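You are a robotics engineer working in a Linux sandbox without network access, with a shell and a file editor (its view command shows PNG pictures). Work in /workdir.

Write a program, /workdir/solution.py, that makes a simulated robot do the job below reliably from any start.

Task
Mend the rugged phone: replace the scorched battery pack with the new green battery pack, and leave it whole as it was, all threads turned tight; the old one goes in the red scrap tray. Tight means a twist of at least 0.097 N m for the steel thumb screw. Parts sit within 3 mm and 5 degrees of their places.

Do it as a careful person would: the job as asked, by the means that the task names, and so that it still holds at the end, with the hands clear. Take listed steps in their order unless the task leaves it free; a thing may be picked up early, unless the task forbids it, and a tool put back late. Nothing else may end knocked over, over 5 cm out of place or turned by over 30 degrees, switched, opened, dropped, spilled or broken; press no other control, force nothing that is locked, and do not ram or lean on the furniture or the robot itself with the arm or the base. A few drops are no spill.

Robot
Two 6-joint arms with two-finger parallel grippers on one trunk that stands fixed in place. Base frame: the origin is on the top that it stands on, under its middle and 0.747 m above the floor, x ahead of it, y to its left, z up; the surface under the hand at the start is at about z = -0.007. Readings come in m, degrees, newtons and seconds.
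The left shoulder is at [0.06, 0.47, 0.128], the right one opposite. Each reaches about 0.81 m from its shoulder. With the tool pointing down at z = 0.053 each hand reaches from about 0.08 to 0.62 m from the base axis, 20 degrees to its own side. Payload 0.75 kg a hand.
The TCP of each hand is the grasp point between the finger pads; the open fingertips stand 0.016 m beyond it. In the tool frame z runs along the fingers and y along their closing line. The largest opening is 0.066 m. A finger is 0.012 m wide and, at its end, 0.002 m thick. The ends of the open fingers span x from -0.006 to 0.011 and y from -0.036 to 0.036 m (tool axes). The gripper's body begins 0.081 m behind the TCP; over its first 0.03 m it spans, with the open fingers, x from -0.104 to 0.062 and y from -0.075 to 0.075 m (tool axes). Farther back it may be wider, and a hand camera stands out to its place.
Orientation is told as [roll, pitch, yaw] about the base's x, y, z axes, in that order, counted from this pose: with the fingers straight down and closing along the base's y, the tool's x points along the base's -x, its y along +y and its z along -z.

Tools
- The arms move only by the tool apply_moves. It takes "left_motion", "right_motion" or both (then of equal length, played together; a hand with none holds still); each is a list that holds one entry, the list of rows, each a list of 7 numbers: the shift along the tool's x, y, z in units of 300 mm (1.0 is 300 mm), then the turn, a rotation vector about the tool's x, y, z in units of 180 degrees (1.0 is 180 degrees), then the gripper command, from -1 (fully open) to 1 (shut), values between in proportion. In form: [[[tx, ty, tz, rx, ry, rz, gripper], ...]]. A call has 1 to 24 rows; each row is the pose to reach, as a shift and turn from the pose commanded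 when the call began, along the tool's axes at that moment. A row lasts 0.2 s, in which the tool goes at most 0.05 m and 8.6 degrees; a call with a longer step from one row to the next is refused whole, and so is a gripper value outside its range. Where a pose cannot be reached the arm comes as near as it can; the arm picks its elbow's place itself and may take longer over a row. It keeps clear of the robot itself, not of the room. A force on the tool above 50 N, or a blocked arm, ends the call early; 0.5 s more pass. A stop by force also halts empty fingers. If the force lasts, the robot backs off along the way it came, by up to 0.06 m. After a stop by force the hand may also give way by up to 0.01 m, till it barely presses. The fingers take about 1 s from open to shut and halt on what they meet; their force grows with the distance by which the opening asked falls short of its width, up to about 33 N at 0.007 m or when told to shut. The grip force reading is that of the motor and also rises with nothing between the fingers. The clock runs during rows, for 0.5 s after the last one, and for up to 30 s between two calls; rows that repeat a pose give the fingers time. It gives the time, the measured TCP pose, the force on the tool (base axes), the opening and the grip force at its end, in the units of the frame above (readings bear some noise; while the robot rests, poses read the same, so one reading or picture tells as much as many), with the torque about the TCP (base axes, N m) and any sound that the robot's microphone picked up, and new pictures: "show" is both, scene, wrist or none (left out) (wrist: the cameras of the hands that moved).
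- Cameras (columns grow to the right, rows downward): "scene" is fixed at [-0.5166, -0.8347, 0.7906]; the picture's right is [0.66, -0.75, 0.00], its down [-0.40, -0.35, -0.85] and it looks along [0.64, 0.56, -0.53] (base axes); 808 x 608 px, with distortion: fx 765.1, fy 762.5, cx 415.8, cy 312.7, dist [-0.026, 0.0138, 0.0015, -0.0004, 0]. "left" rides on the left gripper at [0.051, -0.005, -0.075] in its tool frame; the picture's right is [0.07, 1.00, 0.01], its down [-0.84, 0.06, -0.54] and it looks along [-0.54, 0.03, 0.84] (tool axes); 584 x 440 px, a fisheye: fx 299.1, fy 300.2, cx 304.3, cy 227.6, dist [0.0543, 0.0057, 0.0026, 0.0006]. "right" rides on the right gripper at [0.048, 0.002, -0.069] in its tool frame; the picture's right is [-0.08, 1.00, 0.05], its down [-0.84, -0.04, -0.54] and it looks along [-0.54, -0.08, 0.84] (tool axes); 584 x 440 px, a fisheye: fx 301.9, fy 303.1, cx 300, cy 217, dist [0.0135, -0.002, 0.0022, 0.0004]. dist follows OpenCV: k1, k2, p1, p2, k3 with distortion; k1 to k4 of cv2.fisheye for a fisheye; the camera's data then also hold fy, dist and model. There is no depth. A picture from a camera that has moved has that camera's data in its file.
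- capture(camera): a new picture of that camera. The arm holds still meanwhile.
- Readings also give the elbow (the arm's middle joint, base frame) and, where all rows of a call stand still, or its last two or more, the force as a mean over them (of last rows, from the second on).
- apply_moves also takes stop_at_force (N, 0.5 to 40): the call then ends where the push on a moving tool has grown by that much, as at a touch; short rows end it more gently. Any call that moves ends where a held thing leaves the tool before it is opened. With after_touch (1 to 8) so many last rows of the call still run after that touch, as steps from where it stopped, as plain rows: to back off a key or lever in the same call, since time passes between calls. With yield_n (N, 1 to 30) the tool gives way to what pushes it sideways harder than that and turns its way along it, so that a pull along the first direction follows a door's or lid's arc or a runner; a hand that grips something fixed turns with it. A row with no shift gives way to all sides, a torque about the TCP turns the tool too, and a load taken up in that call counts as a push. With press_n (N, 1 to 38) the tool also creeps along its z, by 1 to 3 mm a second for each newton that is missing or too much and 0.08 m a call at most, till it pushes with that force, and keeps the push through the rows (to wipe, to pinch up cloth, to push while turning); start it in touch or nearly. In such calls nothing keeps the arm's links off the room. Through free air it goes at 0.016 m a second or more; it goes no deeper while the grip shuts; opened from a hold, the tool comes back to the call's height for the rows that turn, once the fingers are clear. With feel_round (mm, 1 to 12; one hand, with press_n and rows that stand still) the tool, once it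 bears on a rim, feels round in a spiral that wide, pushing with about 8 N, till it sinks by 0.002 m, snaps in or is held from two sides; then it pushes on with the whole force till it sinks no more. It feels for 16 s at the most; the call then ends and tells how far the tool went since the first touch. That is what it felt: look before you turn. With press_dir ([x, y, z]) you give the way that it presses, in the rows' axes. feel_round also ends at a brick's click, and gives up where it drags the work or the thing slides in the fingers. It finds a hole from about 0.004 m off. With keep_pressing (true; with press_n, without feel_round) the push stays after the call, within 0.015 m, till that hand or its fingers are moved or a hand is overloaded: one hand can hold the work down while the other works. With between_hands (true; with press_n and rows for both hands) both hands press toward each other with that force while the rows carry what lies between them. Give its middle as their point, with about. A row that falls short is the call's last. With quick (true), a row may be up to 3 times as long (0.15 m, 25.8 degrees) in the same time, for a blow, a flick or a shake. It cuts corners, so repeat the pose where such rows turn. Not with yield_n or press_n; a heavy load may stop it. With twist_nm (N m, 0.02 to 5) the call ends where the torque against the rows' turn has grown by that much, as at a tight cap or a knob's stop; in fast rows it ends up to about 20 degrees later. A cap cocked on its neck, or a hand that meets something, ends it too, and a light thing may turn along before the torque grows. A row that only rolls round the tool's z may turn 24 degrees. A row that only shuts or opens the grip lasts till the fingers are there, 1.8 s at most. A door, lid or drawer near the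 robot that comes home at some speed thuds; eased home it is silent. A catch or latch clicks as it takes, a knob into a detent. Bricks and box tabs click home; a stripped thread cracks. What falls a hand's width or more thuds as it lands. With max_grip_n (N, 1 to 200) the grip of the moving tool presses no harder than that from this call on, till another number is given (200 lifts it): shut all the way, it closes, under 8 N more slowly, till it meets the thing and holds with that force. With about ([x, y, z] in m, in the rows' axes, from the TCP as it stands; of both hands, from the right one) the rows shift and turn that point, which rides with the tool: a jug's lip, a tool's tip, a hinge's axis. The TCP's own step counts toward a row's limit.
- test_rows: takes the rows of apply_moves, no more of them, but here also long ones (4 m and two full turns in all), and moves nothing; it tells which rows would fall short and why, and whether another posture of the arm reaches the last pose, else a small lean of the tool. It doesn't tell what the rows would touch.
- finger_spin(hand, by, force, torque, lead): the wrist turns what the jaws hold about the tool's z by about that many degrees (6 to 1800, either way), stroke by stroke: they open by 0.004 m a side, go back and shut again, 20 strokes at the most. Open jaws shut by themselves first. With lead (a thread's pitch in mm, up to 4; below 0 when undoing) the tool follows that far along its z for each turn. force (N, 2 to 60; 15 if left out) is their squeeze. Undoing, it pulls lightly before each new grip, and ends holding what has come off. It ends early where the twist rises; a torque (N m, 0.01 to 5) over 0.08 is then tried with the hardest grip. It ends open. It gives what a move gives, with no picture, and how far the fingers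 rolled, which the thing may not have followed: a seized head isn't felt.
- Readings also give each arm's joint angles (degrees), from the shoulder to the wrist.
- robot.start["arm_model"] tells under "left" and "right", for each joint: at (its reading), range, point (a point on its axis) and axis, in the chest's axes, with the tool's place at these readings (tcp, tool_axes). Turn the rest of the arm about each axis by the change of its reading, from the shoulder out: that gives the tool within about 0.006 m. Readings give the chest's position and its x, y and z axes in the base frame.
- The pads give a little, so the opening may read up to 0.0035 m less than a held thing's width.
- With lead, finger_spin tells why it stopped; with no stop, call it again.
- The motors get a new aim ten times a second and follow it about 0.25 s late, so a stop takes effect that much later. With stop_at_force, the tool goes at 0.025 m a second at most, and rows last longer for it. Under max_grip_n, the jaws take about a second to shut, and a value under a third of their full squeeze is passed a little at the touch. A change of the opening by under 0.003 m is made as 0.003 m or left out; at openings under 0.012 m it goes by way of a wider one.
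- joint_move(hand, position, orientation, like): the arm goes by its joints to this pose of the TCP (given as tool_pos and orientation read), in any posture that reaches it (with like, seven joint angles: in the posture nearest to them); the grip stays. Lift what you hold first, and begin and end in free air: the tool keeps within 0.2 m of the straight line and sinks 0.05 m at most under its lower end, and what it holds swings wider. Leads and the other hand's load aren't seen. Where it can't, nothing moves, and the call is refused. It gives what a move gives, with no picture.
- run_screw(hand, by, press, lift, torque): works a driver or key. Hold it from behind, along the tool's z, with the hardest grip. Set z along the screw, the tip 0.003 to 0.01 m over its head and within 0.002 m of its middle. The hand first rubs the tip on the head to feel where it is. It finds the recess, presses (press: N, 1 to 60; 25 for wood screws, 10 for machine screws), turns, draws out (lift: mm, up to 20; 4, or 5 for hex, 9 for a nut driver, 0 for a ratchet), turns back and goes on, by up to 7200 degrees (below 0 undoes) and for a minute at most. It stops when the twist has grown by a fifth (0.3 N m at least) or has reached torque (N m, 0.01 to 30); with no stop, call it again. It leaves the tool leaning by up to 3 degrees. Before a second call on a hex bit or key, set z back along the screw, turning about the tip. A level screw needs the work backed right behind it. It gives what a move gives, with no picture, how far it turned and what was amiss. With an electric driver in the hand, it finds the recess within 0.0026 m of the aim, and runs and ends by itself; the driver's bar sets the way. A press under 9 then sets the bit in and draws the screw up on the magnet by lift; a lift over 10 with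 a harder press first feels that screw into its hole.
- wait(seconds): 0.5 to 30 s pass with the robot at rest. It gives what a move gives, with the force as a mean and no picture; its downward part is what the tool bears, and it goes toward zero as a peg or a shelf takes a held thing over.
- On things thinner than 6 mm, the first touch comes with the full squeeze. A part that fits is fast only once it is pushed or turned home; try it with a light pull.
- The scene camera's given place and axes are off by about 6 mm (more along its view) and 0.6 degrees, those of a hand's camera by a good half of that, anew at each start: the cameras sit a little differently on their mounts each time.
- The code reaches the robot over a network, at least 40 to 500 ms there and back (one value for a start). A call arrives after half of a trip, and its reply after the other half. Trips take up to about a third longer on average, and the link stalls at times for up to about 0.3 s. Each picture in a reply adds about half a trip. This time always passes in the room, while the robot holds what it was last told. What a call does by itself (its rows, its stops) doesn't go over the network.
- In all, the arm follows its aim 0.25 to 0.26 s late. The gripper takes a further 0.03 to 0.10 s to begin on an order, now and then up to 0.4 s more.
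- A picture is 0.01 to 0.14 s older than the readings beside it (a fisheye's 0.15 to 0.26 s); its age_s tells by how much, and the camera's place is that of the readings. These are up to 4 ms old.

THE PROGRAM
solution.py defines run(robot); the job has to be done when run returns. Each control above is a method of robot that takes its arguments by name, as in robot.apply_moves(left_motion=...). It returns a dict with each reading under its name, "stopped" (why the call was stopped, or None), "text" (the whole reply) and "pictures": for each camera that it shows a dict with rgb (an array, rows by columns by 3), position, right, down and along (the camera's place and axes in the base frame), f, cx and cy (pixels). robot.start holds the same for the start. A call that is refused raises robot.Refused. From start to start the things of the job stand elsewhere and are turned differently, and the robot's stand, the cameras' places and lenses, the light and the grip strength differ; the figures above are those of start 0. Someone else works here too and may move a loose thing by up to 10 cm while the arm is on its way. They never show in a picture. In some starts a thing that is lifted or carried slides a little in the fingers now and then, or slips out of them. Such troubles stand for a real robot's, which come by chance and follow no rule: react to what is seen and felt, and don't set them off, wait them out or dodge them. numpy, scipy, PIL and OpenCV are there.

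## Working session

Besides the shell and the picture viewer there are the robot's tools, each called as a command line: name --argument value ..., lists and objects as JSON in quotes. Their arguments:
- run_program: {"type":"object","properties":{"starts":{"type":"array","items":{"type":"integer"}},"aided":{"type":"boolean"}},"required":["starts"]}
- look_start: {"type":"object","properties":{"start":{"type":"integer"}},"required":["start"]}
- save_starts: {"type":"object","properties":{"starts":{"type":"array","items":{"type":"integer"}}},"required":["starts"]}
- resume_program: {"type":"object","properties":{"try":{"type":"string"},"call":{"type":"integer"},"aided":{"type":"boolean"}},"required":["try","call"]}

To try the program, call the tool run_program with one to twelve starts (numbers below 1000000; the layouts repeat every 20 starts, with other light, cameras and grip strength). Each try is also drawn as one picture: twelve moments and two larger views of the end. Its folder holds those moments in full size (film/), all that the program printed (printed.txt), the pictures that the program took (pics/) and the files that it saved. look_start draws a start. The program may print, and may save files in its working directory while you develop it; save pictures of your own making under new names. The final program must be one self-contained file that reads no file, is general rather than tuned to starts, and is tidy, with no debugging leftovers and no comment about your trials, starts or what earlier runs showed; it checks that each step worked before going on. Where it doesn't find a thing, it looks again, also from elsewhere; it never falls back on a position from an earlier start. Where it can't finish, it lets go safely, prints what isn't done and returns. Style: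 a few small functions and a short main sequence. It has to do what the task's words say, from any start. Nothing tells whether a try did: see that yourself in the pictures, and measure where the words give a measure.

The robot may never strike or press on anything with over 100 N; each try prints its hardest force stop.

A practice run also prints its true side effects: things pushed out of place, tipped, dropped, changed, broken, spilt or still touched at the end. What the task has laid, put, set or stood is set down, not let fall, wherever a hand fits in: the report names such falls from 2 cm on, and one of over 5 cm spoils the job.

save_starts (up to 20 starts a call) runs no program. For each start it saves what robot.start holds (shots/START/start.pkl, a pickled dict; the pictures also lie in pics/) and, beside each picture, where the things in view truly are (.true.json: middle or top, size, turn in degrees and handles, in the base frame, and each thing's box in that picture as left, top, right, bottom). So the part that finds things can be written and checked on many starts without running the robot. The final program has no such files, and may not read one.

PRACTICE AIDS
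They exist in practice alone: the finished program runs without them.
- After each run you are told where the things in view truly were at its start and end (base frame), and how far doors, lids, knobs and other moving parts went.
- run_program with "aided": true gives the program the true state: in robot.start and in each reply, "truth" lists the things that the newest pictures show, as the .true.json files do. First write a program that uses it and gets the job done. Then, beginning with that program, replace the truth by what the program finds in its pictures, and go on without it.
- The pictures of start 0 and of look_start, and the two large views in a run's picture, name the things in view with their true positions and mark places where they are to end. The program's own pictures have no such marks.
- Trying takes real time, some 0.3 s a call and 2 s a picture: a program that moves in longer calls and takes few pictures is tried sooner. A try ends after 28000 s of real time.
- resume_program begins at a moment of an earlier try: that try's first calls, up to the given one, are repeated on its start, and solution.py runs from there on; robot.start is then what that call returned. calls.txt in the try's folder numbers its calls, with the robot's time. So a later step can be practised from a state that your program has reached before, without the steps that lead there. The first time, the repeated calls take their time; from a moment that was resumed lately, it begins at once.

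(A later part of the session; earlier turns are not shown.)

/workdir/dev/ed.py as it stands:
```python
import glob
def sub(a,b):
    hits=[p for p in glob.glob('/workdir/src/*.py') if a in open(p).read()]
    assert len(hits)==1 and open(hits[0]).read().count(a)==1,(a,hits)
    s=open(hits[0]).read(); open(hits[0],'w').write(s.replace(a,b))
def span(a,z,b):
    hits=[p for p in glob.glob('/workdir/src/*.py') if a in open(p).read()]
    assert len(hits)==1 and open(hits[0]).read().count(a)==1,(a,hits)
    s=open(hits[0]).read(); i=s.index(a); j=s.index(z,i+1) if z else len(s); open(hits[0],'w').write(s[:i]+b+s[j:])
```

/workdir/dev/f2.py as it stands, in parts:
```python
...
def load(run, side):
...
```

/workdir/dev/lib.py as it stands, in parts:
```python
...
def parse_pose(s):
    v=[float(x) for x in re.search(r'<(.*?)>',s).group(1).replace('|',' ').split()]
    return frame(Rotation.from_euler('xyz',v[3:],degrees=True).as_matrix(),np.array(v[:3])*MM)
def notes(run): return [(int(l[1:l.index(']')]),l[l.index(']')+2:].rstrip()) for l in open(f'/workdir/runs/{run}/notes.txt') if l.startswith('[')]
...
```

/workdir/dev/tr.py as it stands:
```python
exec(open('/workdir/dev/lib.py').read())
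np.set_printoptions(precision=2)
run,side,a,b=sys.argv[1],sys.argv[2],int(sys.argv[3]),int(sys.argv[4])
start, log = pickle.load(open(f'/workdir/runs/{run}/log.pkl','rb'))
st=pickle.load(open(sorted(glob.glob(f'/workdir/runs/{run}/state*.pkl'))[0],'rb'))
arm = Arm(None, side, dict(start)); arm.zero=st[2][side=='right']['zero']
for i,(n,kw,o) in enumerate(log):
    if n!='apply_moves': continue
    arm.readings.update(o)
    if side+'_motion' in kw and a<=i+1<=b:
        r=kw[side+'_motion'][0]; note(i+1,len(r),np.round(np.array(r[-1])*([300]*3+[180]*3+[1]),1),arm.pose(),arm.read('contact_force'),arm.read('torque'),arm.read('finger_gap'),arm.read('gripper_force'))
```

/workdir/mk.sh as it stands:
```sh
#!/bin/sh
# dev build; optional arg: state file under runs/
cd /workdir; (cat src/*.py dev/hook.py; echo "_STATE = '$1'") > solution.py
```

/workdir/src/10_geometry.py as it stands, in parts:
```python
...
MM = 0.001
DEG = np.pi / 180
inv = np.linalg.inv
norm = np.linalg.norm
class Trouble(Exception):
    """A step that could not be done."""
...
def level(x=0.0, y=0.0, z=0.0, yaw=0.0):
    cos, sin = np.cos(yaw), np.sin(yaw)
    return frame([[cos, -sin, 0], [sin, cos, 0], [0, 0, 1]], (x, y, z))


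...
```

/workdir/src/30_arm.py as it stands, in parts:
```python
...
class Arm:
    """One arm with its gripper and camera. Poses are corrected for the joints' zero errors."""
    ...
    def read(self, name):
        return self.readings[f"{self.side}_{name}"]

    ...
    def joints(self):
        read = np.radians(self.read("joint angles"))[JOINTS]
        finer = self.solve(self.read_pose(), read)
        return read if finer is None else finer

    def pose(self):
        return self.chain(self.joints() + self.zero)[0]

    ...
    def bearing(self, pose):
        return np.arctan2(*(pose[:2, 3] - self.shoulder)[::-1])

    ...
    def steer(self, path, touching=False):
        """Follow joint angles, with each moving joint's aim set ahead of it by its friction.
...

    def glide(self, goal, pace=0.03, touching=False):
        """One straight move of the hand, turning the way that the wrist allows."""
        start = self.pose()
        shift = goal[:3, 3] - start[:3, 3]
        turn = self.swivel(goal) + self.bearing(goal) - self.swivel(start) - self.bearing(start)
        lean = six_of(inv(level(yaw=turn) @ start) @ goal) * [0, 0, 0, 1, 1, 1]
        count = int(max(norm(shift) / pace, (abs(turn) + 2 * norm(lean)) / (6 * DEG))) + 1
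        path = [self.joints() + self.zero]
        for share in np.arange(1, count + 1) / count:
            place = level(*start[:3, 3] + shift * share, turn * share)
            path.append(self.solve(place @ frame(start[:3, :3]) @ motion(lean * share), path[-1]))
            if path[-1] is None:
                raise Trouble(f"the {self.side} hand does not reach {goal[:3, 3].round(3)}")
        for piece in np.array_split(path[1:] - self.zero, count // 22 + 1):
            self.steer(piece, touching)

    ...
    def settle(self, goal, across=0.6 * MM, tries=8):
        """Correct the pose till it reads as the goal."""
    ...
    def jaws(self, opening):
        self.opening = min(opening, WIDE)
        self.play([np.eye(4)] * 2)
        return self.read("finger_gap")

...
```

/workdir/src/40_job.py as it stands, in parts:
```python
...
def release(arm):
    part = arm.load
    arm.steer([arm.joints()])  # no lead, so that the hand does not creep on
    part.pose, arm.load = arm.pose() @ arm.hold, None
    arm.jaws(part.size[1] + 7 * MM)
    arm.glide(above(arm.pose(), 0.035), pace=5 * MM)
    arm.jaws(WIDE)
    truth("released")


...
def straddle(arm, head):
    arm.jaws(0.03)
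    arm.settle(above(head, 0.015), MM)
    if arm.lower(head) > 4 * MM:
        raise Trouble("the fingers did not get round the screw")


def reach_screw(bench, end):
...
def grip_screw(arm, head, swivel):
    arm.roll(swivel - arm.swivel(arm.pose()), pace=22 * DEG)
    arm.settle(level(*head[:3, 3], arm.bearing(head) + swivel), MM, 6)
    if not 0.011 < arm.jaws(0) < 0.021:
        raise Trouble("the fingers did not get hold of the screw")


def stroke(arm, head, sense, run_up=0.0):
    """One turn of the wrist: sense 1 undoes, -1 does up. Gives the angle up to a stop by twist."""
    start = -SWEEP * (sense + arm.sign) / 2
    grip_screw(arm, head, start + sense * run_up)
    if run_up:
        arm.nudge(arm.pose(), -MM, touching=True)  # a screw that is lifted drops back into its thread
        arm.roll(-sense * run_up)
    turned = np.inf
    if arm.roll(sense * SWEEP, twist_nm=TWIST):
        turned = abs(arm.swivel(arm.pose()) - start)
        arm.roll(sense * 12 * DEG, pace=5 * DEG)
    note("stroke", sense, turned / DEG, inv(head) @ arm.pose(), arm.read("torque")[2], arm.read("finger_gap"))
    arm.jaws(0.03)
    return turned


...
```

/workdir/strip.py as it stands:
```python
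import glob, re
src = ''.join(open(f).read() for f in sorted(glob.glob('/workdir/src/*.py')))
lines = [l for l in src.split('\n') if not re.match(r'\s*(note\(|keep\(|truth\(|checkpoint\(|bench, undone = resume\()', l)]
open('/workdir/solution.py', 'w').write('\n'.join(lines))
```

```bash
cd /workdir && cat > solution.py <<'EOF'
def run(robot):
    print(" | ".join(l for l in robot.start["text"].split("\n") if not l.startswith(("right", "chest"))))
    robot.capture(camera="left")
EOF
python dev/tr.py 051_start611 left 146 249 | cut -c1-150 | head -110
```

```text
146 2 [0.  0.  0.  0.  0.  0.  0.1] <253.3 46.8 52.7|-0.2 0.3 -94.9> [-0.2, 0.0, 1.8] [-0.04, 0.04, 0.01] 0.03 0.1
147 3 [-0.4 -0.4  2.8 -0.2  0.   0.2  0.1] <253.5 46.1 50.8|-0.2 0.3 -94.9> [-0.1, -0.6, 1.7] [0.03, 0.03, 0.03] 0.03 0
148 3 [ 0.5  0.1  5.1 -0.   0.3  0.   0.1] <253.4 46.4 46.3|-0.2 0.2 -94.9> [-0.4, -1.3, 2.8] [0.06, 0.08, -0.05] 0.03 0.1
149 3 [ 0.3  0.5  4.5 -0.1  0.1  0.1  0.1] <253.7 45.7 42.0|-0.2 0.2 -94.9> [0.7, -1.5, 3.5] [0.04, 0.03, 0.01] 0.03 0.1
150 3 [0.9 0.  4.5 0.  0.3 0.  0.1] <255.1 47.3 37.6|0.0 0.7 -95.0> [0.2, -0.9, 2.6] [0.07, 0.05, -0.02] 0.03 0.1
151 3 [-0.6 -1.3  2.7  0.4 -0.1  0.   0.1] <254.2 47.8 35.1|-0.2 0.6 -94.9> [0.6, 0.2, 3.0] [0.11, -0.04, 0.0] 0.03 0.2
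152 7 [  0.    0.    0.    0.    0.  130.4   0.1] <252.9 48.1 32.9|-0.3 -0.9 135.0> [-1.1, 2.8, 1.0] [-0.06, -0.08, 0.06] 0.03 0.1
153 3 [  5.8   2.1 -16.8  -1.    2.3   0.4   0.1] <254.3 44.5 36.2|-0.1 -0.3 134.2> [-1.5, -0.9, -4.1] [-0.03, -0.08, 0.1] 0.03 0.1
154 3 [-4.6 -2.2  7.3  0.9 -1.5 -0.8  0.1] <254.7 46.1 36.3|-0.4 -0.5 134.5> [2.4, -5.0, 0.2] [-0.1, -0.02, -0.04] 0.03 0.1
155 3 [-3.2 -1.3  7.6  0.4 -1.2 -0.1  0.1] <253.5 49.3 34.8|-0.7 -1.1 134.9> [0.9, -0.1, 2.5] [-0.02, 0.0, -0.11] 0.03 0
156 2 [  2.4   1.7 -10.8  -1.4   2.3   0.6   0.1] <254.4 45.8 35.9|0.1 0.2 134.7> [3.1, -8.5, -1.5] [0.1, -0.02, 0.06] 0.03 0
157 3 [-0.2  0.2  3.6  0.3 -0.7  0.1  0.1] <253.5 46.9 36.1|0.0 -0.2 134.3> [0.0, -1.9, -0.7] [-0.02, -0.06, 0.03] 0.03 0.1
158 2 [0. 0. 0. 0. 0. 0. 1.] <253.3 46.5 36.1|0.1 -0.1 134.4> [-1.2, -2.0, -0.3] [-0.01, 0.03, -0.01] 0.0155 31.7
159 14 [   0.    0.    0.   -0.   -0. -160.    1.] <253.5 45.8 36.4|-0.2 -0.3 -66.3> [1.7, -3.6, -0.3] [0.04, -0.26, -0.17] 0.0155 32.1
160 2 [0.  0.  0.  0.  0.  0.  0.1] <252.9 47.1 36.5|-0.2 0.0 -66.3> [1.8, -2.9, 0.2] [-0.07, -0.05, -0.11] 0.0305 0
161 9 [  0.    0.    0.    0.    0.  159.2   0.1] <252.9 46.8 36.0|0.3 -0.1 135.1> [1.4, -4.9, -0.7] [0.09, -0.02, 0.07] 0.0305 0
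162 2 [0. 0. 0. 0. 0. 0. 1.] <253.2 46.5 35.8|0.4 -0.0 135.1> [3.0, -6.0, 0.7] [0.06, 0.02, 0.02] 0.0155 32
163 14 [   0.    0.    0.   -0.   -0. -160.    1.] <253.6 45.8 36.2|-0.3 -0.4 -65.5> [0.3, -1.9, -0.2] [-0.17, -0.3, -0.12] 0.0155 31.9
164 2 [0.  0.  0.  0.  0.  0.  0.1] <252.5 46.9 36.1|-0.4 0.0 -65.4> [0.8, -2.5, -0.5] [-0.06, -0.07, -0.11] 0.0305 0
165 9 [  0.    0.    0.    0.    0.  160.2   0.1] <253.1 46.3 36.0|0.4 0.1 135.2> [2.8, -4.9, 1.0] [0.08, 0.02, 0.07] 0.0305 0
166 2 [0. 0. 0. 0. 0. 0. 1.] <252.3 47.2 36.0|0.3 -0.2 134.8> [2.0, -5.7, 0.0] [0.11, 0.0, 0.01] 0.0157 32
167 14 [   0.    0.    0.   -0.   -0. -160.    1.] <253.8 45.3 36.4|-0.1 -0.5 -65.8> [1.6, -1.9, 0.0] [-0.02, -0.19, -0.07] 0.0157 32
168 2 [0.  0.  0.  0.  0.  0.  0.1] <253.1 46.4 36.5|-0.2 -0.2 -65.5> [1.8, -2.4, -1.2] [-0.06, -0.1, -0.09] 0.0298 0.1
169 9 [  0.    0.    0.    0.    0.  160.    0.1] <253.2 46.7 36.0|0.2 0.1 135.1> [2.4, -5.1, 0.1] [0.05, 0.08, 0.12] 0.0298 0
170 2 [0. 0. 0. 0. 0. 0. 1.] <252.4 47.2 35.9|0.2 -0.1 135.1> [1.0, -2.3, 0.0] [-0.03, -0.14, 0.07] 0.0156 31.9
171 14 [   0.    0.    0.   -0.   -0. -160.    1.] <253.5 45.4 36.3|-0.2 -0.5 -65.6> [1.4, -4.1, 0.4] [0.09, -0.26, -0.1] 0.0155 31.8
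172 2 [0.  0.  0.  0.  0.  0.  0.1] <253.1 46.4 36.5|-0.2 -0.2 -65.6> [0.7, -2.1, -1.2] [-0.01, -0.09, -0.08] 0.0305 0
173 9 [  0.    0.    0.    0.    0.  159.9   0.1] <252.6 47.1 36.3|0.2 -0.1 135.0> [0.6, -2.7, -1.0] [0.04, -0.03, 0.05] 0.0305 0.1
174 3 [-0.9 -1.3  7.9  0.5 -0.5  0.4  0.1] <253.7 46.2 36.2|0.2 0.3 134.8> [0.1, -0.1, 1.7] [0.08, 0.07, 0.07] 0.0305 0
175 2 [0. 0. 0. 0. 0. 0. 1.] <253.3 46.3 36.0|0.2 0.2 134.7> [0.4, -2.2, 2.3] [-0.08, 0.1, 0.01] 0.0155 31.3
176 14 [   0.    0.    0.   -0.   -0. -160.    1.] <253.3 46.2 36.2|-0.0 -0.2 -66.2> [-1.6, 1.8, 6.2] [-0.03, -0.19, -0.13] 0.0155 32.4
177 2 [0.  0.  0.  0.  0.  0.  0.1] <253.3 46.8 35.0|0.0 -0.1 -65.6> [0.5, 0.7, 1.8] [0.0, 0.07, -0.05] 0.0305 0
178 9 [  0.    0.    0.    0.    0.  159.9   0.1] <252.7 48.8 32.2|-0.2 -0.3 135.3> [-1.2, 1.6, 0.6] [-0.09, 0.01, 0.12] 0.0306 0
179 3 [  6.4   2.9 -17.5  -1.1   2.5   0.7   0.1] <254.9 44.4 37.5|0.2 0.7 134.4> [-0.5, -0.6, -3.8] [-0.08, -0.04, 0.09] 0.0305 0.1
180 3 [-7.7 -3.6 17.   1.2 -2.6 -0.7  0.1] <252.9 48.6 33.8|-0.0 0.0 134.4> [1.4, -1.7, 1.9] [0.05, 0.03, -0.03] 0.0305 0.1
181 3 [ 4.2  2.  -7.4 -0.7  1.5 -0.2  0.1] <252.9 47.8 33.9|0.1 0.1 134.8> [-0.2, 2.4, -1.9] [-0.05, 0.05, -0.03] 0.0305 0.1
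182 3 [ 1.4  0.5 -0.  -0.1  0.4  0.6  0.1] <254.1 45.9 35.1|0.1 0.6 134.4> [0.0, 1.4, -1.9] [0.04, 0.1, 0.08] 0.0305 0
183 3 [-1.1 -0.4  0.2  0.2 -0.3 -0.6  0.1] <253.9 46.2 35.3|0.2 0.5 134.5> [-1.9, 3.4, -1.3] [-0.02, -0.05, -0.09] 0.0305 0.1
184 2 [0. 0. 0. 0. 0. 0. 1.] <253.2 46.1 35.9|0.2 0.4 134.6> [-2.8, 5.1, -0.7] [-0.07, -0.06, -0.06] 0.0156 32
185 14 [   0.    0.    0.   -0.   -0. -160.    1.] <253.6 45.7 36.2|0.2 -0.5 -65.8> [-1.2, 2.0, 0.4] [0.06, -0.34, -0.1] 0.0156 32.1
186 2 [0.  0.  0.  0.  0.  0.  0.1] <253.6 45.7 36.2|0.2 -0.5 -65.7> [-1.3, 2.8, -1.9] [0.0, -0.04, -0.04] 0.0296 0
187 9 [  0.    0.    0.    0.    0.  159.8   0.1] <253.8 45.4 36.0|0.2 0.6 135.4> [-0.3, -0.8, -1.1] [-0.01, 0.04, 0.09] 0.0296 0.1
188 3 [-0.8 -1.1 -0.2  0.3 -0.2  1.2  0.1] <254.3 46.4 36.2|-0.2 0.4 133.8> [-1.9, 3.6, -0.8] [-0.05, -0.09, 0.07] 0.0296 0
189 2 [0. 0. 0. 0. 0. 0. 1.] <253.9 46.1 36.2|0.0 0.5 133.8> [-0.8, 0.2, 1.2] [-0.03, -0.01, 0.08] 0.0157 32
190 14 [   0.    0.    0.   -0.   -0. -160.    1.] <254.1 45.9 36.5|0.3 -0.4 -66.8> [-1.1, 1.2, -0.5] [0.23, -0.13, -0.13] 0.0157 32.2
191 2 [0.  0.  0.  0.  0.  0.  0.1] <254.1 45.8 36.5|0.3 -0.5 -66.8> [0.4, 0.1, -0.5] [0.06, -0.01, -0.09] 0.0298 0.1
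192 9 [  0.    0.    0.    0.    0.  158.6   0.1] <254.7 45.8 36.2|-0.0 0.6 135.5> [0.7, -3.7, -0.8] [0.04, 0.05, 0.1] 0.0298 0.1
193 3 [-2.9 -0.9  7.2  0.4 -1.1  0.9  0.1] <253.8 47.6 32.9|-0.2 -0.1 134.8> [-0.5, 0.2, 0.9] [0.1, 0.0, 0.05] 0.0298 0.1
194 3 [  4.8   2.3 -15.8  -1.    1.9   0.1   0.1] <253.5 46.5 36.0|-0.0 -0.1 134.2> [0.3, -1.2, -4.2] [-0.05, -0.05, 0.07] 0.0298 0.1
195 2 [0. 0. 0. 0. 0. 0. 1.] <253.5 46.2 36.3|0.1 -0.0 134.2> [-0.8, 0.7, 0.2] [0.0, -0.11, 0.04] 0.0155 31.9
196 14 [   0.    0.    0.   -0.   -0. -160.    1.] <253.9 45.6 36.8|-0.0 -0.1 -66.4> [1.4, -2.5, 0.4] [0.15, -0.06, -0.14] 0.0155 31.9
197 2 [0.  0.  0.  0.  0.  0.  0.1] <254.2 45.7 36.8|-0.0 -0.1 -66.2> [0.4, -1.2, -2.6] [-0.05, 0.01, -0.06] 0.0305 0.1
198 9 [  0.    0.    0.    0.    0.  159.2   0.1] <254.8 44.2 40.7|0.3 0.7 135.4> [2.9, -6.9, -1.6] [0.02, 0.02, 0.07] 0.0305 0.1
199 2 [-7.3 -3.7 20.3  1.2 -2.6  0.8  0.1] <252.7 48.9 32.4|-0.1 -0.4 134.3> [0.4, -2.6, 3.7] [0.0, -0.1, 0.09] 0.0305 0
200 3 [  6.5   3.3 -17.3  -1.2   2.5  -0.7   0.1] <253.3 47.4 34.0|0.2 0.1 134.3> [0.3, -2.4, -3.4] [0.08, 0.0, -0.07] 0.0305 0.1
201 2 [0. 0. 0. 0. 0. 0. 1.] <253.3 46.9 34.4|0.1 0.2 134.4> [0.1, -1.6, 0.2] [-0.04, 0.03, -0.03] 0.0156 32.5
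202 14 [   0.    0.    0.   -0.   -0. -160.    1.] <253.7 45.5 36.0|-0.1 -0.4 -65.7> [-0.9, 2.8, -1.1] [-0.07, -0.08, -0.07] 0.0156 31.4
203 2 [0.  0.  0.  0.  0.  0.  0.1] <253.6 45.6 37.0|-0.1 -0.3 -65.4> [0.1, 2.3, -2.6] [-0.13, 0.04, -0.09] 0.0296 0.1
204 9 [  0.    0.    0.    0.    0.  160.1   0.1] <254.4 44.5 37.2|0.3 0.6 135.3> [1.2, -1.9, -1.8] [0.02, -0.02, 0.03] 0.0296 0
205 3 [-7.  -4.2 16.8  1.3 -2.5  1.1  0.1] <252.8 48.4 32.6|-0.1 -0.4 133.9> [-0.5, 1.8, 2.4] [-0.12, -0.03, 0.11] 0.0296 0.1
206 3 [  6.3   2.5 -16.5  -1.    2.4  -1.2   0.1] <254.2 46.9 34.7|-0.1 -0.1 134.7> [0.9, -2.2, -2.9] [0.06, 0.08, -0.07] 0.0296 0
207 2 [0. 0. 0. 0. 0. 0. 1.] <253.3 46.0 34.5|-0.1 0.1 134.6> [1.1, -2.2, 0.4] [0.04, 0.09, 0.02] 0.0157 31.9
208 14 [   0.    0.    0.   -0.   -0. -160.    1.] <253.8 45.9 34.9|0.2 -0.2 -65.7> [1.1, -2.4, -0.3] [0.11, 0.05, -0.13] 0.0157 32.8
209 2 [0.  0.  0.  0.  0.  0.  0.1] <254.0 45.7 35.0|0.3 -0.3 -65.6> [0.2, 0.1, -2.9] [-0.07, -0.01, -0.07] 0.0298 0
210 9 [  0.    0.    0.    0.    0.  159.8   0.1] <255.6 45.5 35.1|-0.0 0.5 135.3> [1.1, -2.1, -2.2] [-0.05, 0.03, 0.08] 0.0298 0.1
211 3 [-4.8 -1.4  7.3  0.4 -1.6  1.1  0.1] <254.3 46.8 35.3|-0.1 0.0 134.4> [0.3, -0.4, 0.7] [-0.07, -0.09, 0.06] 0.0298 0
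212 2 [0. 0. 0. 0. 0. 0. 1.] <253.4 46.7 35.4|-0.0 -0.1 133.9> [0.0, -0.3, -0.7] [-0.1, -0.07, 0.08] 0.0155 32.2
213 14 [   0.    0.    0.   -0.   -0. -160.    1.] <254.0 45.4 35.8|-0.1 -0.4 -66.6> [-0.4, -0.9, -0.1] [-0.14, -0.32, -0.12] 0.0155 32
214 2 [0.  0.  0.  0.  0.  0.  0.1] <253.0 48.2 35.8|-0.1 0.5 -66.4> [0.2, 0.1, 0.2] [-0.07, 0.02, -0.04] 0.0305 0.1
215 9 [  0.    0.    0.    0.    0.  159.    0.1] <253.1 48.1 35.7|-0.0 -0.5 135.3> [-1.5, 1.5, 0.3] [-0.05, -0.05, 0.07] 0.0305 0.1
216 3 [ 1.5  0.9 -0.3 -0.2  0.5  0.7  0.1] <253.6 46.3 35.8|0.2 0.1 134.6> [1.0, -2.9, 0.7] [0.06, 0.03, 0.07] 0.0305 0
217 2 [0. 0. 0. 0. 0. 0. 1.] <254.1 46.0 34.9|0.3 0.2 134.3> [0.3, -0.3, 0.3] [-0.06, -0.1, 0.01] 0.0154 31.8
218 14 [   0.    0.    0.   -0.   -0. -160.    1.] <253.9 46.8 35.2|-0.0 -0.1 -66.1> [0.8, -3.3, 1.2] [0.02, -0.06, -0.02] 0.0154 32.4
219 2 [0.  0.  0.  0.  0.  0.  0.1] <253.5 47.0 35.2|-0.1 0.0 -66.1> [-0.4, -1.0, -0.3] [-0.05, -0.07, -0.09] 0.0304 0.1
220 9 [  0.    0.    0.    0.    0.  159.3   0.1] <253.6 46.8 35.2|0.1 -0.1 135.3> [-1.5, 1.9, -0.5] [-0.08, -0.09, 0.08] 0.0304 0
221 2 [0. 0. 0. 0. 0. 0. 1.] <254.0 46.3 35.3|0.2 0.2 135.1> [1.3, -2.7, 0.6] [0.09, 0.01, 0.05] 0.0157 31.9
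222 14 [   0.    0.    0.   -0.   -0. -160.    1.] <254.0 46.5 35.6|-0.1 -0.2 -65.6> [0.2, 0.0, 0.5] [-0.12, 0.01, -0.07] 0.0157 31.6
223 2 [0.  0.  0.  0.  0.  0.  0.1] <253.5 46.7 35.5|-0.3 -0.1 -65.5> [-0.4, -0.4, 0.3] [-0.01, -0.08, -0.06] 0.0298 0
224 9 [  0.    0.    0.    0.    0.  160.    0.1] <253.8 47.0 35.3|0.1 -0.1 135.4> [-0.1, 0.0, -0.1] [0.08, 0.02, 0.08] 0.0298 0.1
225 2 [0. 0. 0. 0. 0. 0. 1.] <254.0 46.5 35.4|0.2 0.1 135.2> [0.8, -2.7, -0.3] [0.07, -0.01, 0.06] 0.0155 32.5
226 14 [   0.    0.    0.   -0.   -0. -160.    1.] <254.2 45.9 35.6|-0.1 -0.3 -65.4> [0.9, -1.3, 0.9] [0.06, 0.02, -0.08] 0.0155 32.2
227 2 [0.  0.  0.  0.  0.  0.  0.1] <253.9 45.8 35.6|-0.2 -0.4 -65.3> [1.5, -1.8, 1.1] [0.01, -0.05, -0.05] 0.0305 0
228 9 [  0.    0.    0.    0.    0.  160.1   0.1] <254.1 46.1 35.6|0.3 0.2 135.5> [-0.6, 0.1, -0.6] [-0.07, 0.01, 0.09] 0.0305 0
229 2 [0. 0. 0. 0. 0. 0. 1.] <253.8 46.3 35.6|0.3 0.1 135.0> [0.3, -0.4, -0.4] [-0.05, -0.12, 0.07] 0.0155 31.6
230 14 [   0.    0.    0.   -0.   -0. -160.    1.] <253.8 46.4 36.0|-0.2 -0.2 -65.6> [1.1, 0.0, 0.0] [0.02, -0.07, -0.1] 0.0155 31.7
231 2 [0.  0.  0.  0.  0.  0.  0.1] <253.3 46.7 35.8|-0.4 0.0 -65.6> [-0.5, 0.6, -0.2] [-0.01, -0.09, -0.11] 0.0305 0.1
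232 9 [  0.    0.    0.    0.    0.  159.9   0.1] <254.3 46.3 36.1|0.2 0.1 135.4> [-0.3, 0.8, -0.2] [-0.07, -0.09, 0.04] 0.0305 0
233 2 [0. 0. 0. 0. 0. 0. 1.] <254.0 46.5 36.1|0.2 0.1 135.1> [-1.1, 0.4, -0.4] [-0.04, -0.1, 0.06] 0.0157 32.2
234 14 [   0.    0.    0.   -0.   -0. -160.    1.] <254.0 46.1 36.2|-0.1 -0.3 -65.6> [1.2, -2.9, 3.0] [0.04, -0.07, -0.1] 0.0157 31.9
235 2 [0.  0.  0.  0.  0.  0.  0.1] <253.8 45.9 36.2|-0.2 -0.3 -65.5> [2.3, -2.8, 1.1] [0.07, -0.04, -0.11] 0.0298 0.2
236 9 [  0.    0.    0.    0.    0.  160.    0.1] <254.0 45.7 36.2|0.3 0.2 135.4> [0.3, -1.0, -1.5] [-0.09, 0.0, 0.08] 0.0298 0
237 3 [-1.5 -0.6 -0.1  0.2 -0.3  0.8  0.1] <254.1 47.3 35.3|-0.0 0.0 134.7> [2.3, -2.9, -0.1] [-0.05, -0.08, 0.07] 0.0298 0.1
238 2 [0. 0. 0. 0. 0. 0. 1.] <253.1 47.7 35.5|0.0 -0.3 134.2> [0.3, -2.4, -0.6] [-0.07, -0.05, 0.05] 0.0156 31.8
239 14 [   0.    0.    0.   -0.   -0. -160.    1.] <253.9 45.5 35.9|-0.1 -0.5 -66.5> [0.6, -3.0, -1.0] [-0.04, -0.01, -0.13] 0.0156 32.1
240 2 [0.  0.  0.  0.  0.  0.  0.1] <253.3 47.9 36.0|-0.1 0.3 -66.2> [-0.6, 0.2, -0.7] [-0.11, 0.03, -0.1] 0.0296 0
241 4 [ 0.   0.   0.   0.   0.  54.2  0.1] <253.7 47.7 36.0|-0.1 0.1 -120.0> [1.6, -3.0, 0.9] [-0.06, -0.06, 0.08] 0.0296 0.1
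242 2 [0. 0. 0. 0. 0. 0. 1.] <253.8 47.7 36.0|-0.2 0.0 -120.0> [1.8, -4.4, -0.2] [-0.03, -0.14, 0.05] 0.0156 32.2
243 3 [ 1.7 -2.2  6.5  0.6  0.6 -0.2  1. ] <253.8 47.7 36.0|-0.1 0.0 -120.0> [0.7, -3.4, 10.1] [0.06, 0.12, 0.0] 0.0156 31.4
244 10 [  0.   0.   0.   0.   0. 105.   1.] <254.5 45.7 36.1|0.2 0.4 135.5> [2.7, -7.4, 2.6] [0.34, -0.11, 0.08] 0.0156 32.1
245 14 [   0.    0.    0.   -0.   -0. -160.    1.] <252.9 47.5 35.9|-0.2 -0.1 -65.4> [-1.3, -0.3, 5.9] [-0.13, -0.13, -0.11] 0.0156 32
246 2 [0.  0.  0.  0.  0.  0.  0.1] <252.2 49.1 33.6|-0.1 0.5 -65.2> [0.9, -2.2, 1.7] [0.03, 0.08, -0.04] 0.0296 0
247 6 [ -0.9   0.  -53.    0.1  -1.8  -0.1   0.1] <252.1 50.2 71.6|-0.1 0.7 -64.8> [-0.6, 0.8, -3.2] [-0.12, -0.01, 0.05] 0.0296 0
248 2 [ 0.  0.  0.  0.  0.  0. -1.] <252.9 49.4 73.7|0.0 0.7 -64.8> [0.1, -1.3, -2.0] [0.0, 0.09, 0.04] 0.0656 0
```

resume_program --try "050_start611" --call 225

```text
start 611: the program ran to its end; ended at 425 s after 1 calls; force stops 0; side effects: mend screw is still touched; picture: runs/056_start611/film.png
truly, at the start (base frame, m): new green battery pack middle [0.056, 0.266, 0.005], turned -137.0 degrees; yellow battery cover middle [0.243, -0.006, 0.027], turned -95.0 degrees; steel thumb screw middle [0.247, 0.047, 0.03], turned -95.0 degrees; steel thumb screw middle [0.238, -0.06, 0.03], turned -136.0 degrees; red scrap tray top [0.209, -0.239, 0.003], turned -85.0 degrees; leaflet middle [0.46, 0.022, 0.136], turned -93.0 degrees; rugged phone middle [0.244, 0.006, 0.014], turned -95.0 degrees; red scrap tray middle [0.209, -0.239, 0.014], turned -85.0 degrees
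truly, at the end (base frame, m): new green battery pack middle [0.056, 0.266, 0.005], turned -137.0 degrees; yellow battery cover middle [0.241, -0.007, 0.027], turned -95.0 degrees; steel thumb screw middle [0.247, 0.047, 0.033], turned 50.0 degrees; steel thumb screw middle [0.237, -0.06, 0.034], turned -175.0 degrees; red scrap tray top [0.209, -0.239, 0.003], turned -85.0 degrees; rugged phone middle [0.244, 0.006, 0.014], turned -95.0 degrees; leaflet middle [0.46, 0.022, 0.136], turned -93.0 degrees; red scrap tray middle [0.209, -0.239, 0.014], turned -85.0 degrees
time: 424.5 | left_tool_pos: [0.2519, 0.0544, 0.0496] | left_orientation: [-1.2, -2.8, 139.3] | left_contact_force: [-0.7, -0.4, 3.1] | left_mean force: [-0.05, -0.54, 2.17] | left_torque: [-0.05, 0.05, 0.13] | left_finger_gap: 0.0156 | left_gripper_force: 31.8 | left_joint angles: [65.2, 27.7, 0.0, 85.3, 0.1, 70.1, -155.6] | left_elbow: [0.141, 0.2962, 0.366] | left joints allow a turn about the tool's z of: [20.0, -330.0]
```

resume_program --try "050_start611" --call 226

```text
start 611: the program ran to its end; ended at 430 s after 1 calls; force stops 0; side effects: mend screw is still touched; mend screw was turned back after it was tightened; picture: runs/057_start611/film.png
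truly, at the start (base frame, m): new green battery pack middle [0.056, 0.266, 0.005], turned -137.0 degrees; yellow battery cover middle [0.243, -0.006, 0.027], turned -95.0 degrees; steel thumb screw middle [0.247, 0.047, 0.03], turned -95.0 degrees; steel thumb screw middle [0.238, -0.06, 0.03], turned -136.0 degrees; red scrap tray top [0.209, -0.239, 0.003], turned -85.0 degrees; leaflet middle [0.46, 0.022, 0.136], turned -93.0 degrees; rugged phone middle [0.244, 0.006, 0.014], turned -95.0 degrees; red scrap tray middle [0.209, -0.239, 0.014], turned -85.0 degrees
truly, at the end (base frame, m): new green battery pack middle [0.056, 0.266, 0.005], turned -137.0 degrees; yellow battery cover middle [0.241, -0.007, 0.027], turned -95.0 degrees; steel thumb screw middle [0.247, 0.047, 0.033], turned -150.0 degrees; steel thumb screw middle [0.237, -0.06, 0.034], turned -175.0 degrees; red scrap tray top [0.209, -0.239, 0.003], turned -85.0 degrees; rugged phone middle [0.244, 0.006, 0.014], turned -95.0 degrees; leaflet middle [0.46, 0.022, 0.136], turned -93.0 degrees; red scrap tray middle [0.209, -0.239, 0.014], turned -85.0 degrees
time: 429.9 | left_tool_pos: [0.2528, 0.0531, 0.0497] | left_orientation: [0.1, 2.6, -61.3] | left_contact_force: [-2.6, 4.0, 4.8] | left_torque: [-0.25, -0.07, -0.15] | left_finger_gap: 0.0156 | left_gripper_force: 32.1 | left_joint angles: [65.2, 27.7, 0.0, 85.2, 0.1, 69.8, 3.7] | left_elbow: [0.141, 0.2961, 0.3659] | left joints allow a turn about the tool's z of: [180.0, -170.0]
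```

```bash
cd /workdir && python strip.py && python - <<'EOF'
import cv2, numpy as np, glob
ims=[cv2.imread(sorted(glob.glob(f'/workdir/runs/{n}_start611/pics/*_left.png'))[-1]) for n in ('056','057','053','054')]
cv2.imwrite('/workdir/pics/b611.png', np.vstack([np.hstack(ims[i:i+2]) for i in (0,2)]))
EOF
```

```text
(no output)
```

View /workdir/pics/b611.png

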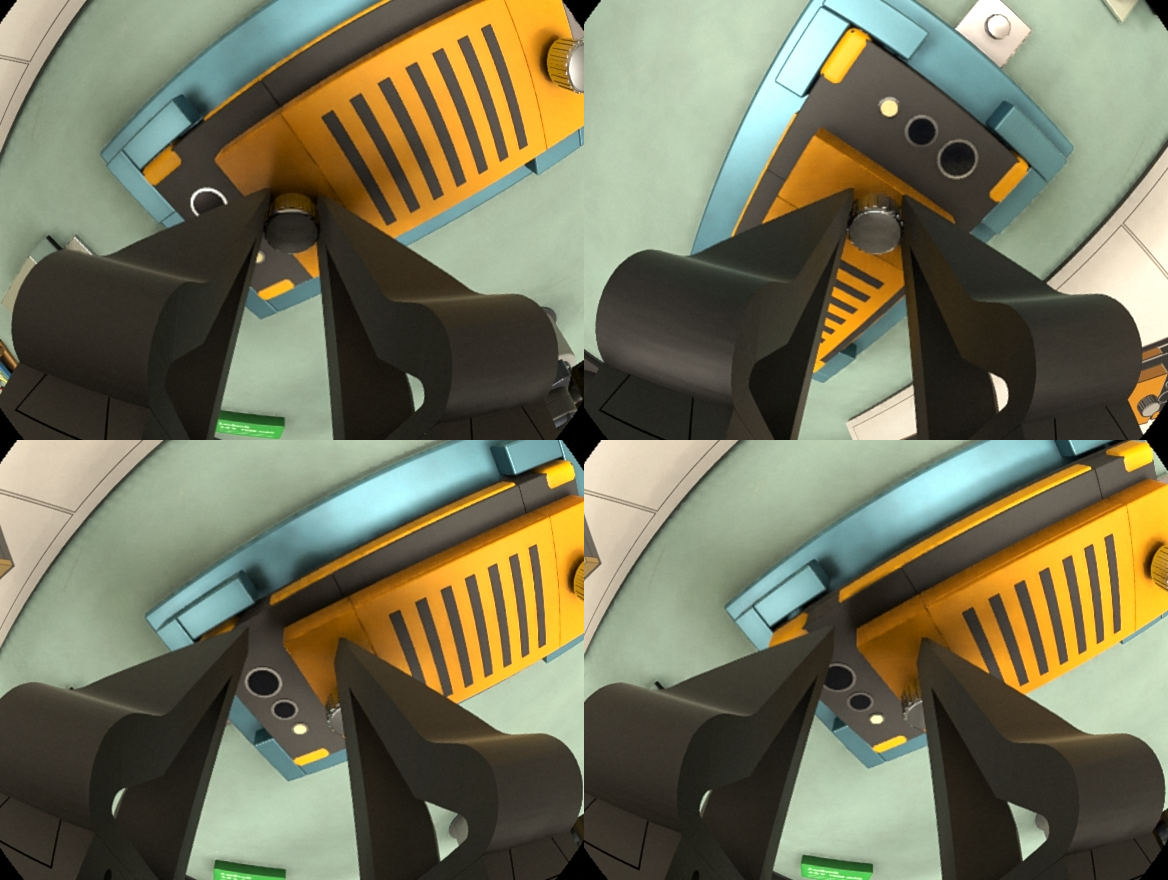

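```bash
cd /workdir && cat dev/tr.py; cat > dev/sw.py <<'EOF'
exec(open('/workdir/dev/lib.py').read())
def armsof(run):
    start,log=pickle.load(open(f'/workdir/runs/{run}/log.pkl','rb'))
    l=[l for n,l in notes(run) if l.startswith('cal ')][-1]
    Z=[np.array([float(x) for x in s.split()])*DEG for s in re.findall(r'\[(.*?)\]',l)]
    rd=dict(start); A={s:Arm(None,s,rd) for s in ('left','right')}
    A['left'].zero,A['right'].zero=Z
    return rd,A,log
allr=[]
for pat in sys.argv[1:]:
  for r in sorted(glob.glob(f'/workdir/runs/{pat}_*')):
    run=r.split('/')[-1]; rd,A,log=armsof(run); rows=[]; hist=[]
    for i,(n,kw,o) in enumerate(log):
        if n!='apply_moves': hist.append(None); continue
        rd.update(o); s='left' if 'left_motion' in kw else 'right'
        hist.append((s,kw[s+'_motion'][0][-1],A[s].pose(),o,'twist_nm' in kw))
    N=dict((n,l) for n,l in notes(run) if l.startswith('stroke'))
    for i,h in enumerate(hist):
        if h and abs(h[1][5])>0.2 and norm(h[1][:5])<1e-6 and h[1][6]<0.5:
            j=next((k for k in range(i,len(hist)) if k+1 in N),None)
            if j is None or j-i>14 or any(x is None for x in hist[i:j]): continue
            head=hist[j][2]@inv(parse_pose(N[j+1])); d=(h[2]-head)[:3,3]/MM
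            g=next(k for k in range(i,j+1) if hist[k][1][6]==1); dg=(hist[g][2]-head)[:3,3]/MM
            rows.append((norm(d[:2]),d[2],g-i-1,norm(dg[:2]),dg[2],max(norm(x[3][h[0]+'_contact_force']) for x in hist[i:j+1])))
    rows=np.array(rows); allr.append(rows)
    print(run,len(log),len(rows),'xy max %.1f'%rows[:,0].max(),'low %d'%(rows[:,1]<-2.5).sum(),'settles %.1f'%rows[:,2].mean(),'F %.0f'%rows[:,5].max())
R=np.vstack(allr)
for q in (0,1,5,50,95,99,100): print(q,np.round(np.percentile(R,q,axis=0),1))
print('low share',(R[:,1]<-2.5).mean(),'settles',R[:,2].mean())
EOF
python dev/sw.py 044 045 049
```

```text
exec(open('/workdir/dev/lib.py').read())
np.set_printoptions(precision=2)
run,side,a,b=sys.argv[1],sys.argv[2],int(sys.argv[3]),int(sys.argv[4])
start, log = pickle.load(open(f'/workdir/runs/{run}/log.pkl','rb'))
st=pickle.load(open(sorted(glob.glob(f'/workdir/runs/{run}/state*.pkl'))[0],'rb'))
arm = Arm(None, side, dict(start)); arm.zero=st[2][side=='right']['zero']
for i,(n,kw,o) in enumerate(log):
    if n!='apply_moves': continue
    arm.readings.update(o)
    if side+'_motion' in kw and a<=i+1<=b:
        r=kw[side+'_motion'][0]; note(i+1,len(r),np.round(np.array(r[-1])*([300]*3+[180]*3+[1]),1),arm.pose(),arm.read('contact_force'),arm.read('torque'),arm.read('finger_gap'),arm.read('gripper_force'))
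044_start300 778 69 xy max 4.2 low 17 settles 2.6 F 8
044_start301 730 63 xy max 3.0 low 7 settles 1.7 F 10
044_start302 862 65 xy max 4.1 low 7 settles 1.7 F 17
044_start304 764 61 xy max 5.2 low 2 settles 1.1 F 9
044_start305 754 67 xy max 3.8 low 1 settles 1.2 F 11
044_start307 698 62 xy max 3.2 low 3 settles 1.0 F 10
044_start310 760 64 xy max 5.6 low 3 settles 1.3 F 9
044_start311 678 62 xy max 4.0 low 5 settles 1.1 F 9
044_start312 737 62 xy max 3.4 low 4 settles 1.3 F 13
044_start313 726 58 xy max 2.4 low 2 settles 0.8 F 8
044_start314 710 58 xy max 4.5 low 9 settles 1.6 F 13
044_start317 709 61 xy max 5.0 low 1 settles 1.0 F 9
045_start402 779 65 xy max 3.8 low 3 settles 1.6 F 14
045_start403 744 60 xy max 2.6 low 2 settles 1.4 F 10
045_start404 703 61 xy max 3.3 low 1 settles 1.0 F 9
045_start406 710 63 xy max 6.1 low 0 settles 1.1 F 9
045_start408 784 59 xy max 5.0 low 1 settles 1.7 F 12
045_start409 780 66 xy max 3.7 low 3 settles 1.4 F 12
045_start410 712 64 xy max 3.1 low 1 settles 1.1 F 10
045_start412 905 68 xy max 3.7 low 6 settles 1.5 F 13
045_start415 798 60 xy max 8.6 low 7 settles 1.6 F 16
045_start416 696 69 xy max 2.7 low 3 settles 1.2 F 9
045_start418 646 60 xy max 2.4 low 0 settles 0.8 F 12
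045_start419 702 68 xy max 4.4 low 4 settles 1.0 F 8
049_start500 816 69 xy max 3.7 low 10 settles 2.0 F 9
049_start501 680 63 xy max 3.8 low 0 settles 1.0 F 10
049_start505 753 66 xy max 5.6 low 6 settles 1.5 F 11
049_start507 730 62 xy max 5.6 low 6 settles 1.4 F 14
049_start508 724 58 xy max 3.0 low 0 settles 0.8 F 10
049_start509 751 65 xy max 4.1 low 6 settles 1.4 F 14
049_start511 656 62 xy max 4.0 low 1 settles 1.0 F 9
049_start513 615 58 xy max 2.6 low 2 settles 0.9 F 10
049_start514 676 58 xy max 4.2 low 7 settles 1.7 F 14
049_start515 738 60 xy max 4.5 low 3 settles 1.5 F 13
049_start517 705 60 xy max 5.5 low 3 settles 1.1 F 9
049_start518 663 60 xy max 3.5 low 0 settles 1.2 F 10
0 [ 0.  -3.7  0.   0.  -3.   1. ]
1 [ 0.1 -3.2  0.   0.1 -2.1  1.5]
5 [ 0.2 -2.6  0.   0.2 -1.3  2.2]
50 [1.  0.1 1.  0.7 0.1 4.6]
95 [2.7 2.9 5.  1.7 1.3 9.7]
99 [ 4.2  4.3  6.   2.3  2.1 12.3]
100 [ 8.6  8.2  6.   3.2  3.8 16.7]
low share 0.06028368794326241 settles 1.3182624113475176
```

```bash
cd /workdir && python - <<'EOF'
exec(open('/workdir/dev/ed.py').read())
sub('''    def glide(self, goal, pace=0.03, touching=False):''', '''    def relax(self):
        """Take the lead off the joints, so that the hand does not creep on."""
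        self.steer([self.joints()])

    def glide(self, goal, pace=0.03, touching=False):''')
sub('''    arm.steer([arm.joints()])  # no lead, so that the hand does not creep on
''', '''    arm.relax()
''')
sub('''        raise Trouble("the fingers did not get round the screw")
''', '''        raise Trouble("the fingers did not get round the screw")
    arm.relax()
''')
sub('''    arm.settle(level(*head[:3, 3], arm.bearing(head) + swivel), MM, 6)
''', '''    if norm((arm.pose() - head)[:2, 3]) > 9 * MM:
        raise Trouble("the hand strayed from the screw")
    arm.settle(level(*head[:3, 3], arm.bearing(head) + swivel), MM, 6)
''')
sub('''arm.read("finger_gap"))
    arm.jaws(0.03)
    return turned''', '''arm.read("finger_gap"))
    arm.relax()
    arm.jaws(0.03)
    return turned''')
EOF
./mk.sh && python -m py_compile solution.py && sed -n '/^def straddle/,/^def wind/p' src/40_job.py
```

```text
def straddle(arm, head):
    arm.jaws(0.03)
    arm.settle(above(head, 0.015), MM)
    if arm.lower(head) > 4 * MM:
        raise Trouble("the fingers did not get round the screw")
    arm.relax()


def reach_screw(bench, end):
    """Put the nearer hand's open fingers round a screw, centred first if it sits off its hole."""
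    cover = bench.cover
    arm = nearest(bench, cover.pose @ level(end * SCREW_X))
    offset = level(end * SCREW_X * cover.scale, yaw=np.pi * (arm is bench.left))
    for _ in range(4):
        for height in (0.048, 0.021):
            view = look_from(bench, arm, above(flat(cover.pose) @ offset, height))
            if not cover.see(view, cover.pose):
                raise Trouble("the cover cannot be made out")
        hole = flat(cover.pose @ offset)
        head, shift = above(hole, 3.3 * MM), find_head(view, hole, cover.scale)
        if abs(shift[1]) < 2.5 * MM and norm(shift) < 4 * MM:
            straddle(arm, head)
            return arm, head
        straddle(arm, head @ level(*shift))
        arm.jaws(0)
        for across in np.linspace(shift[1], -4 * MM * np.sign(shift[1]), 5)[1:]:
            arm.nudge(head @ level(y=across))
        arm.jaws(0.03)
        leave_screw(arm)
    raise Trouble("a screw does not sit in its hole")


def leave_screw(arm):
    arm.glide(above(arm.pose(), 0.04), pace=8 * MM)
    arm.jaws(WIDE)
    truth("left screw")


def grip_screw(arm, head, swivel):
    arm.roll(swivel - arm.swivel(arm.pose()), pace=22 * DEG)
    if norm((arm.pose() - head)[:2, 3]) > 9 * MM:
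        raise Trouble("the hand strayed from the screw")
    arm.settle(level(*head[:3, 3], arm.bearing(head) + swivel), MM, 6)
    if not 0.011 < arm.jaws(0) < 0.021:
        raise Trouble("the fingers did not get hold of the screw")


def stroke(arm, head, sense, run_up=0.0):
    """One turn of the wrist: sense 1 undoes, -1 does up. Gives the angle up to a stop by twist."""
    start = -SWEEP * (sense + arm.sign) / 2
    grip_screw(arm, head, start + sense * run_up)
    if run_up:
        arm.nudge(arm.pose(), -MM, touching=True)  # a screw that is lifted drops back into its thread
        arm.roll(-sense * run_up)
    turned = np.inf
    if arm.roll(sense * SWEEP, twist_nm=TWIST):
        turned = abs(arm.swivel(arm.pose()) - start)
        arm.roll(sense * 12 * DEG, pace=5 * DEG)
    note("stroke", sense, turned / DEG, inv(head) @ arm.pose(), arm.read("torque")[2], arm.read("finger_gap"))
    arm.relax()
    arm.jaws(0.03)
    return turned


def wind(arm, head, sense, strokes):
```

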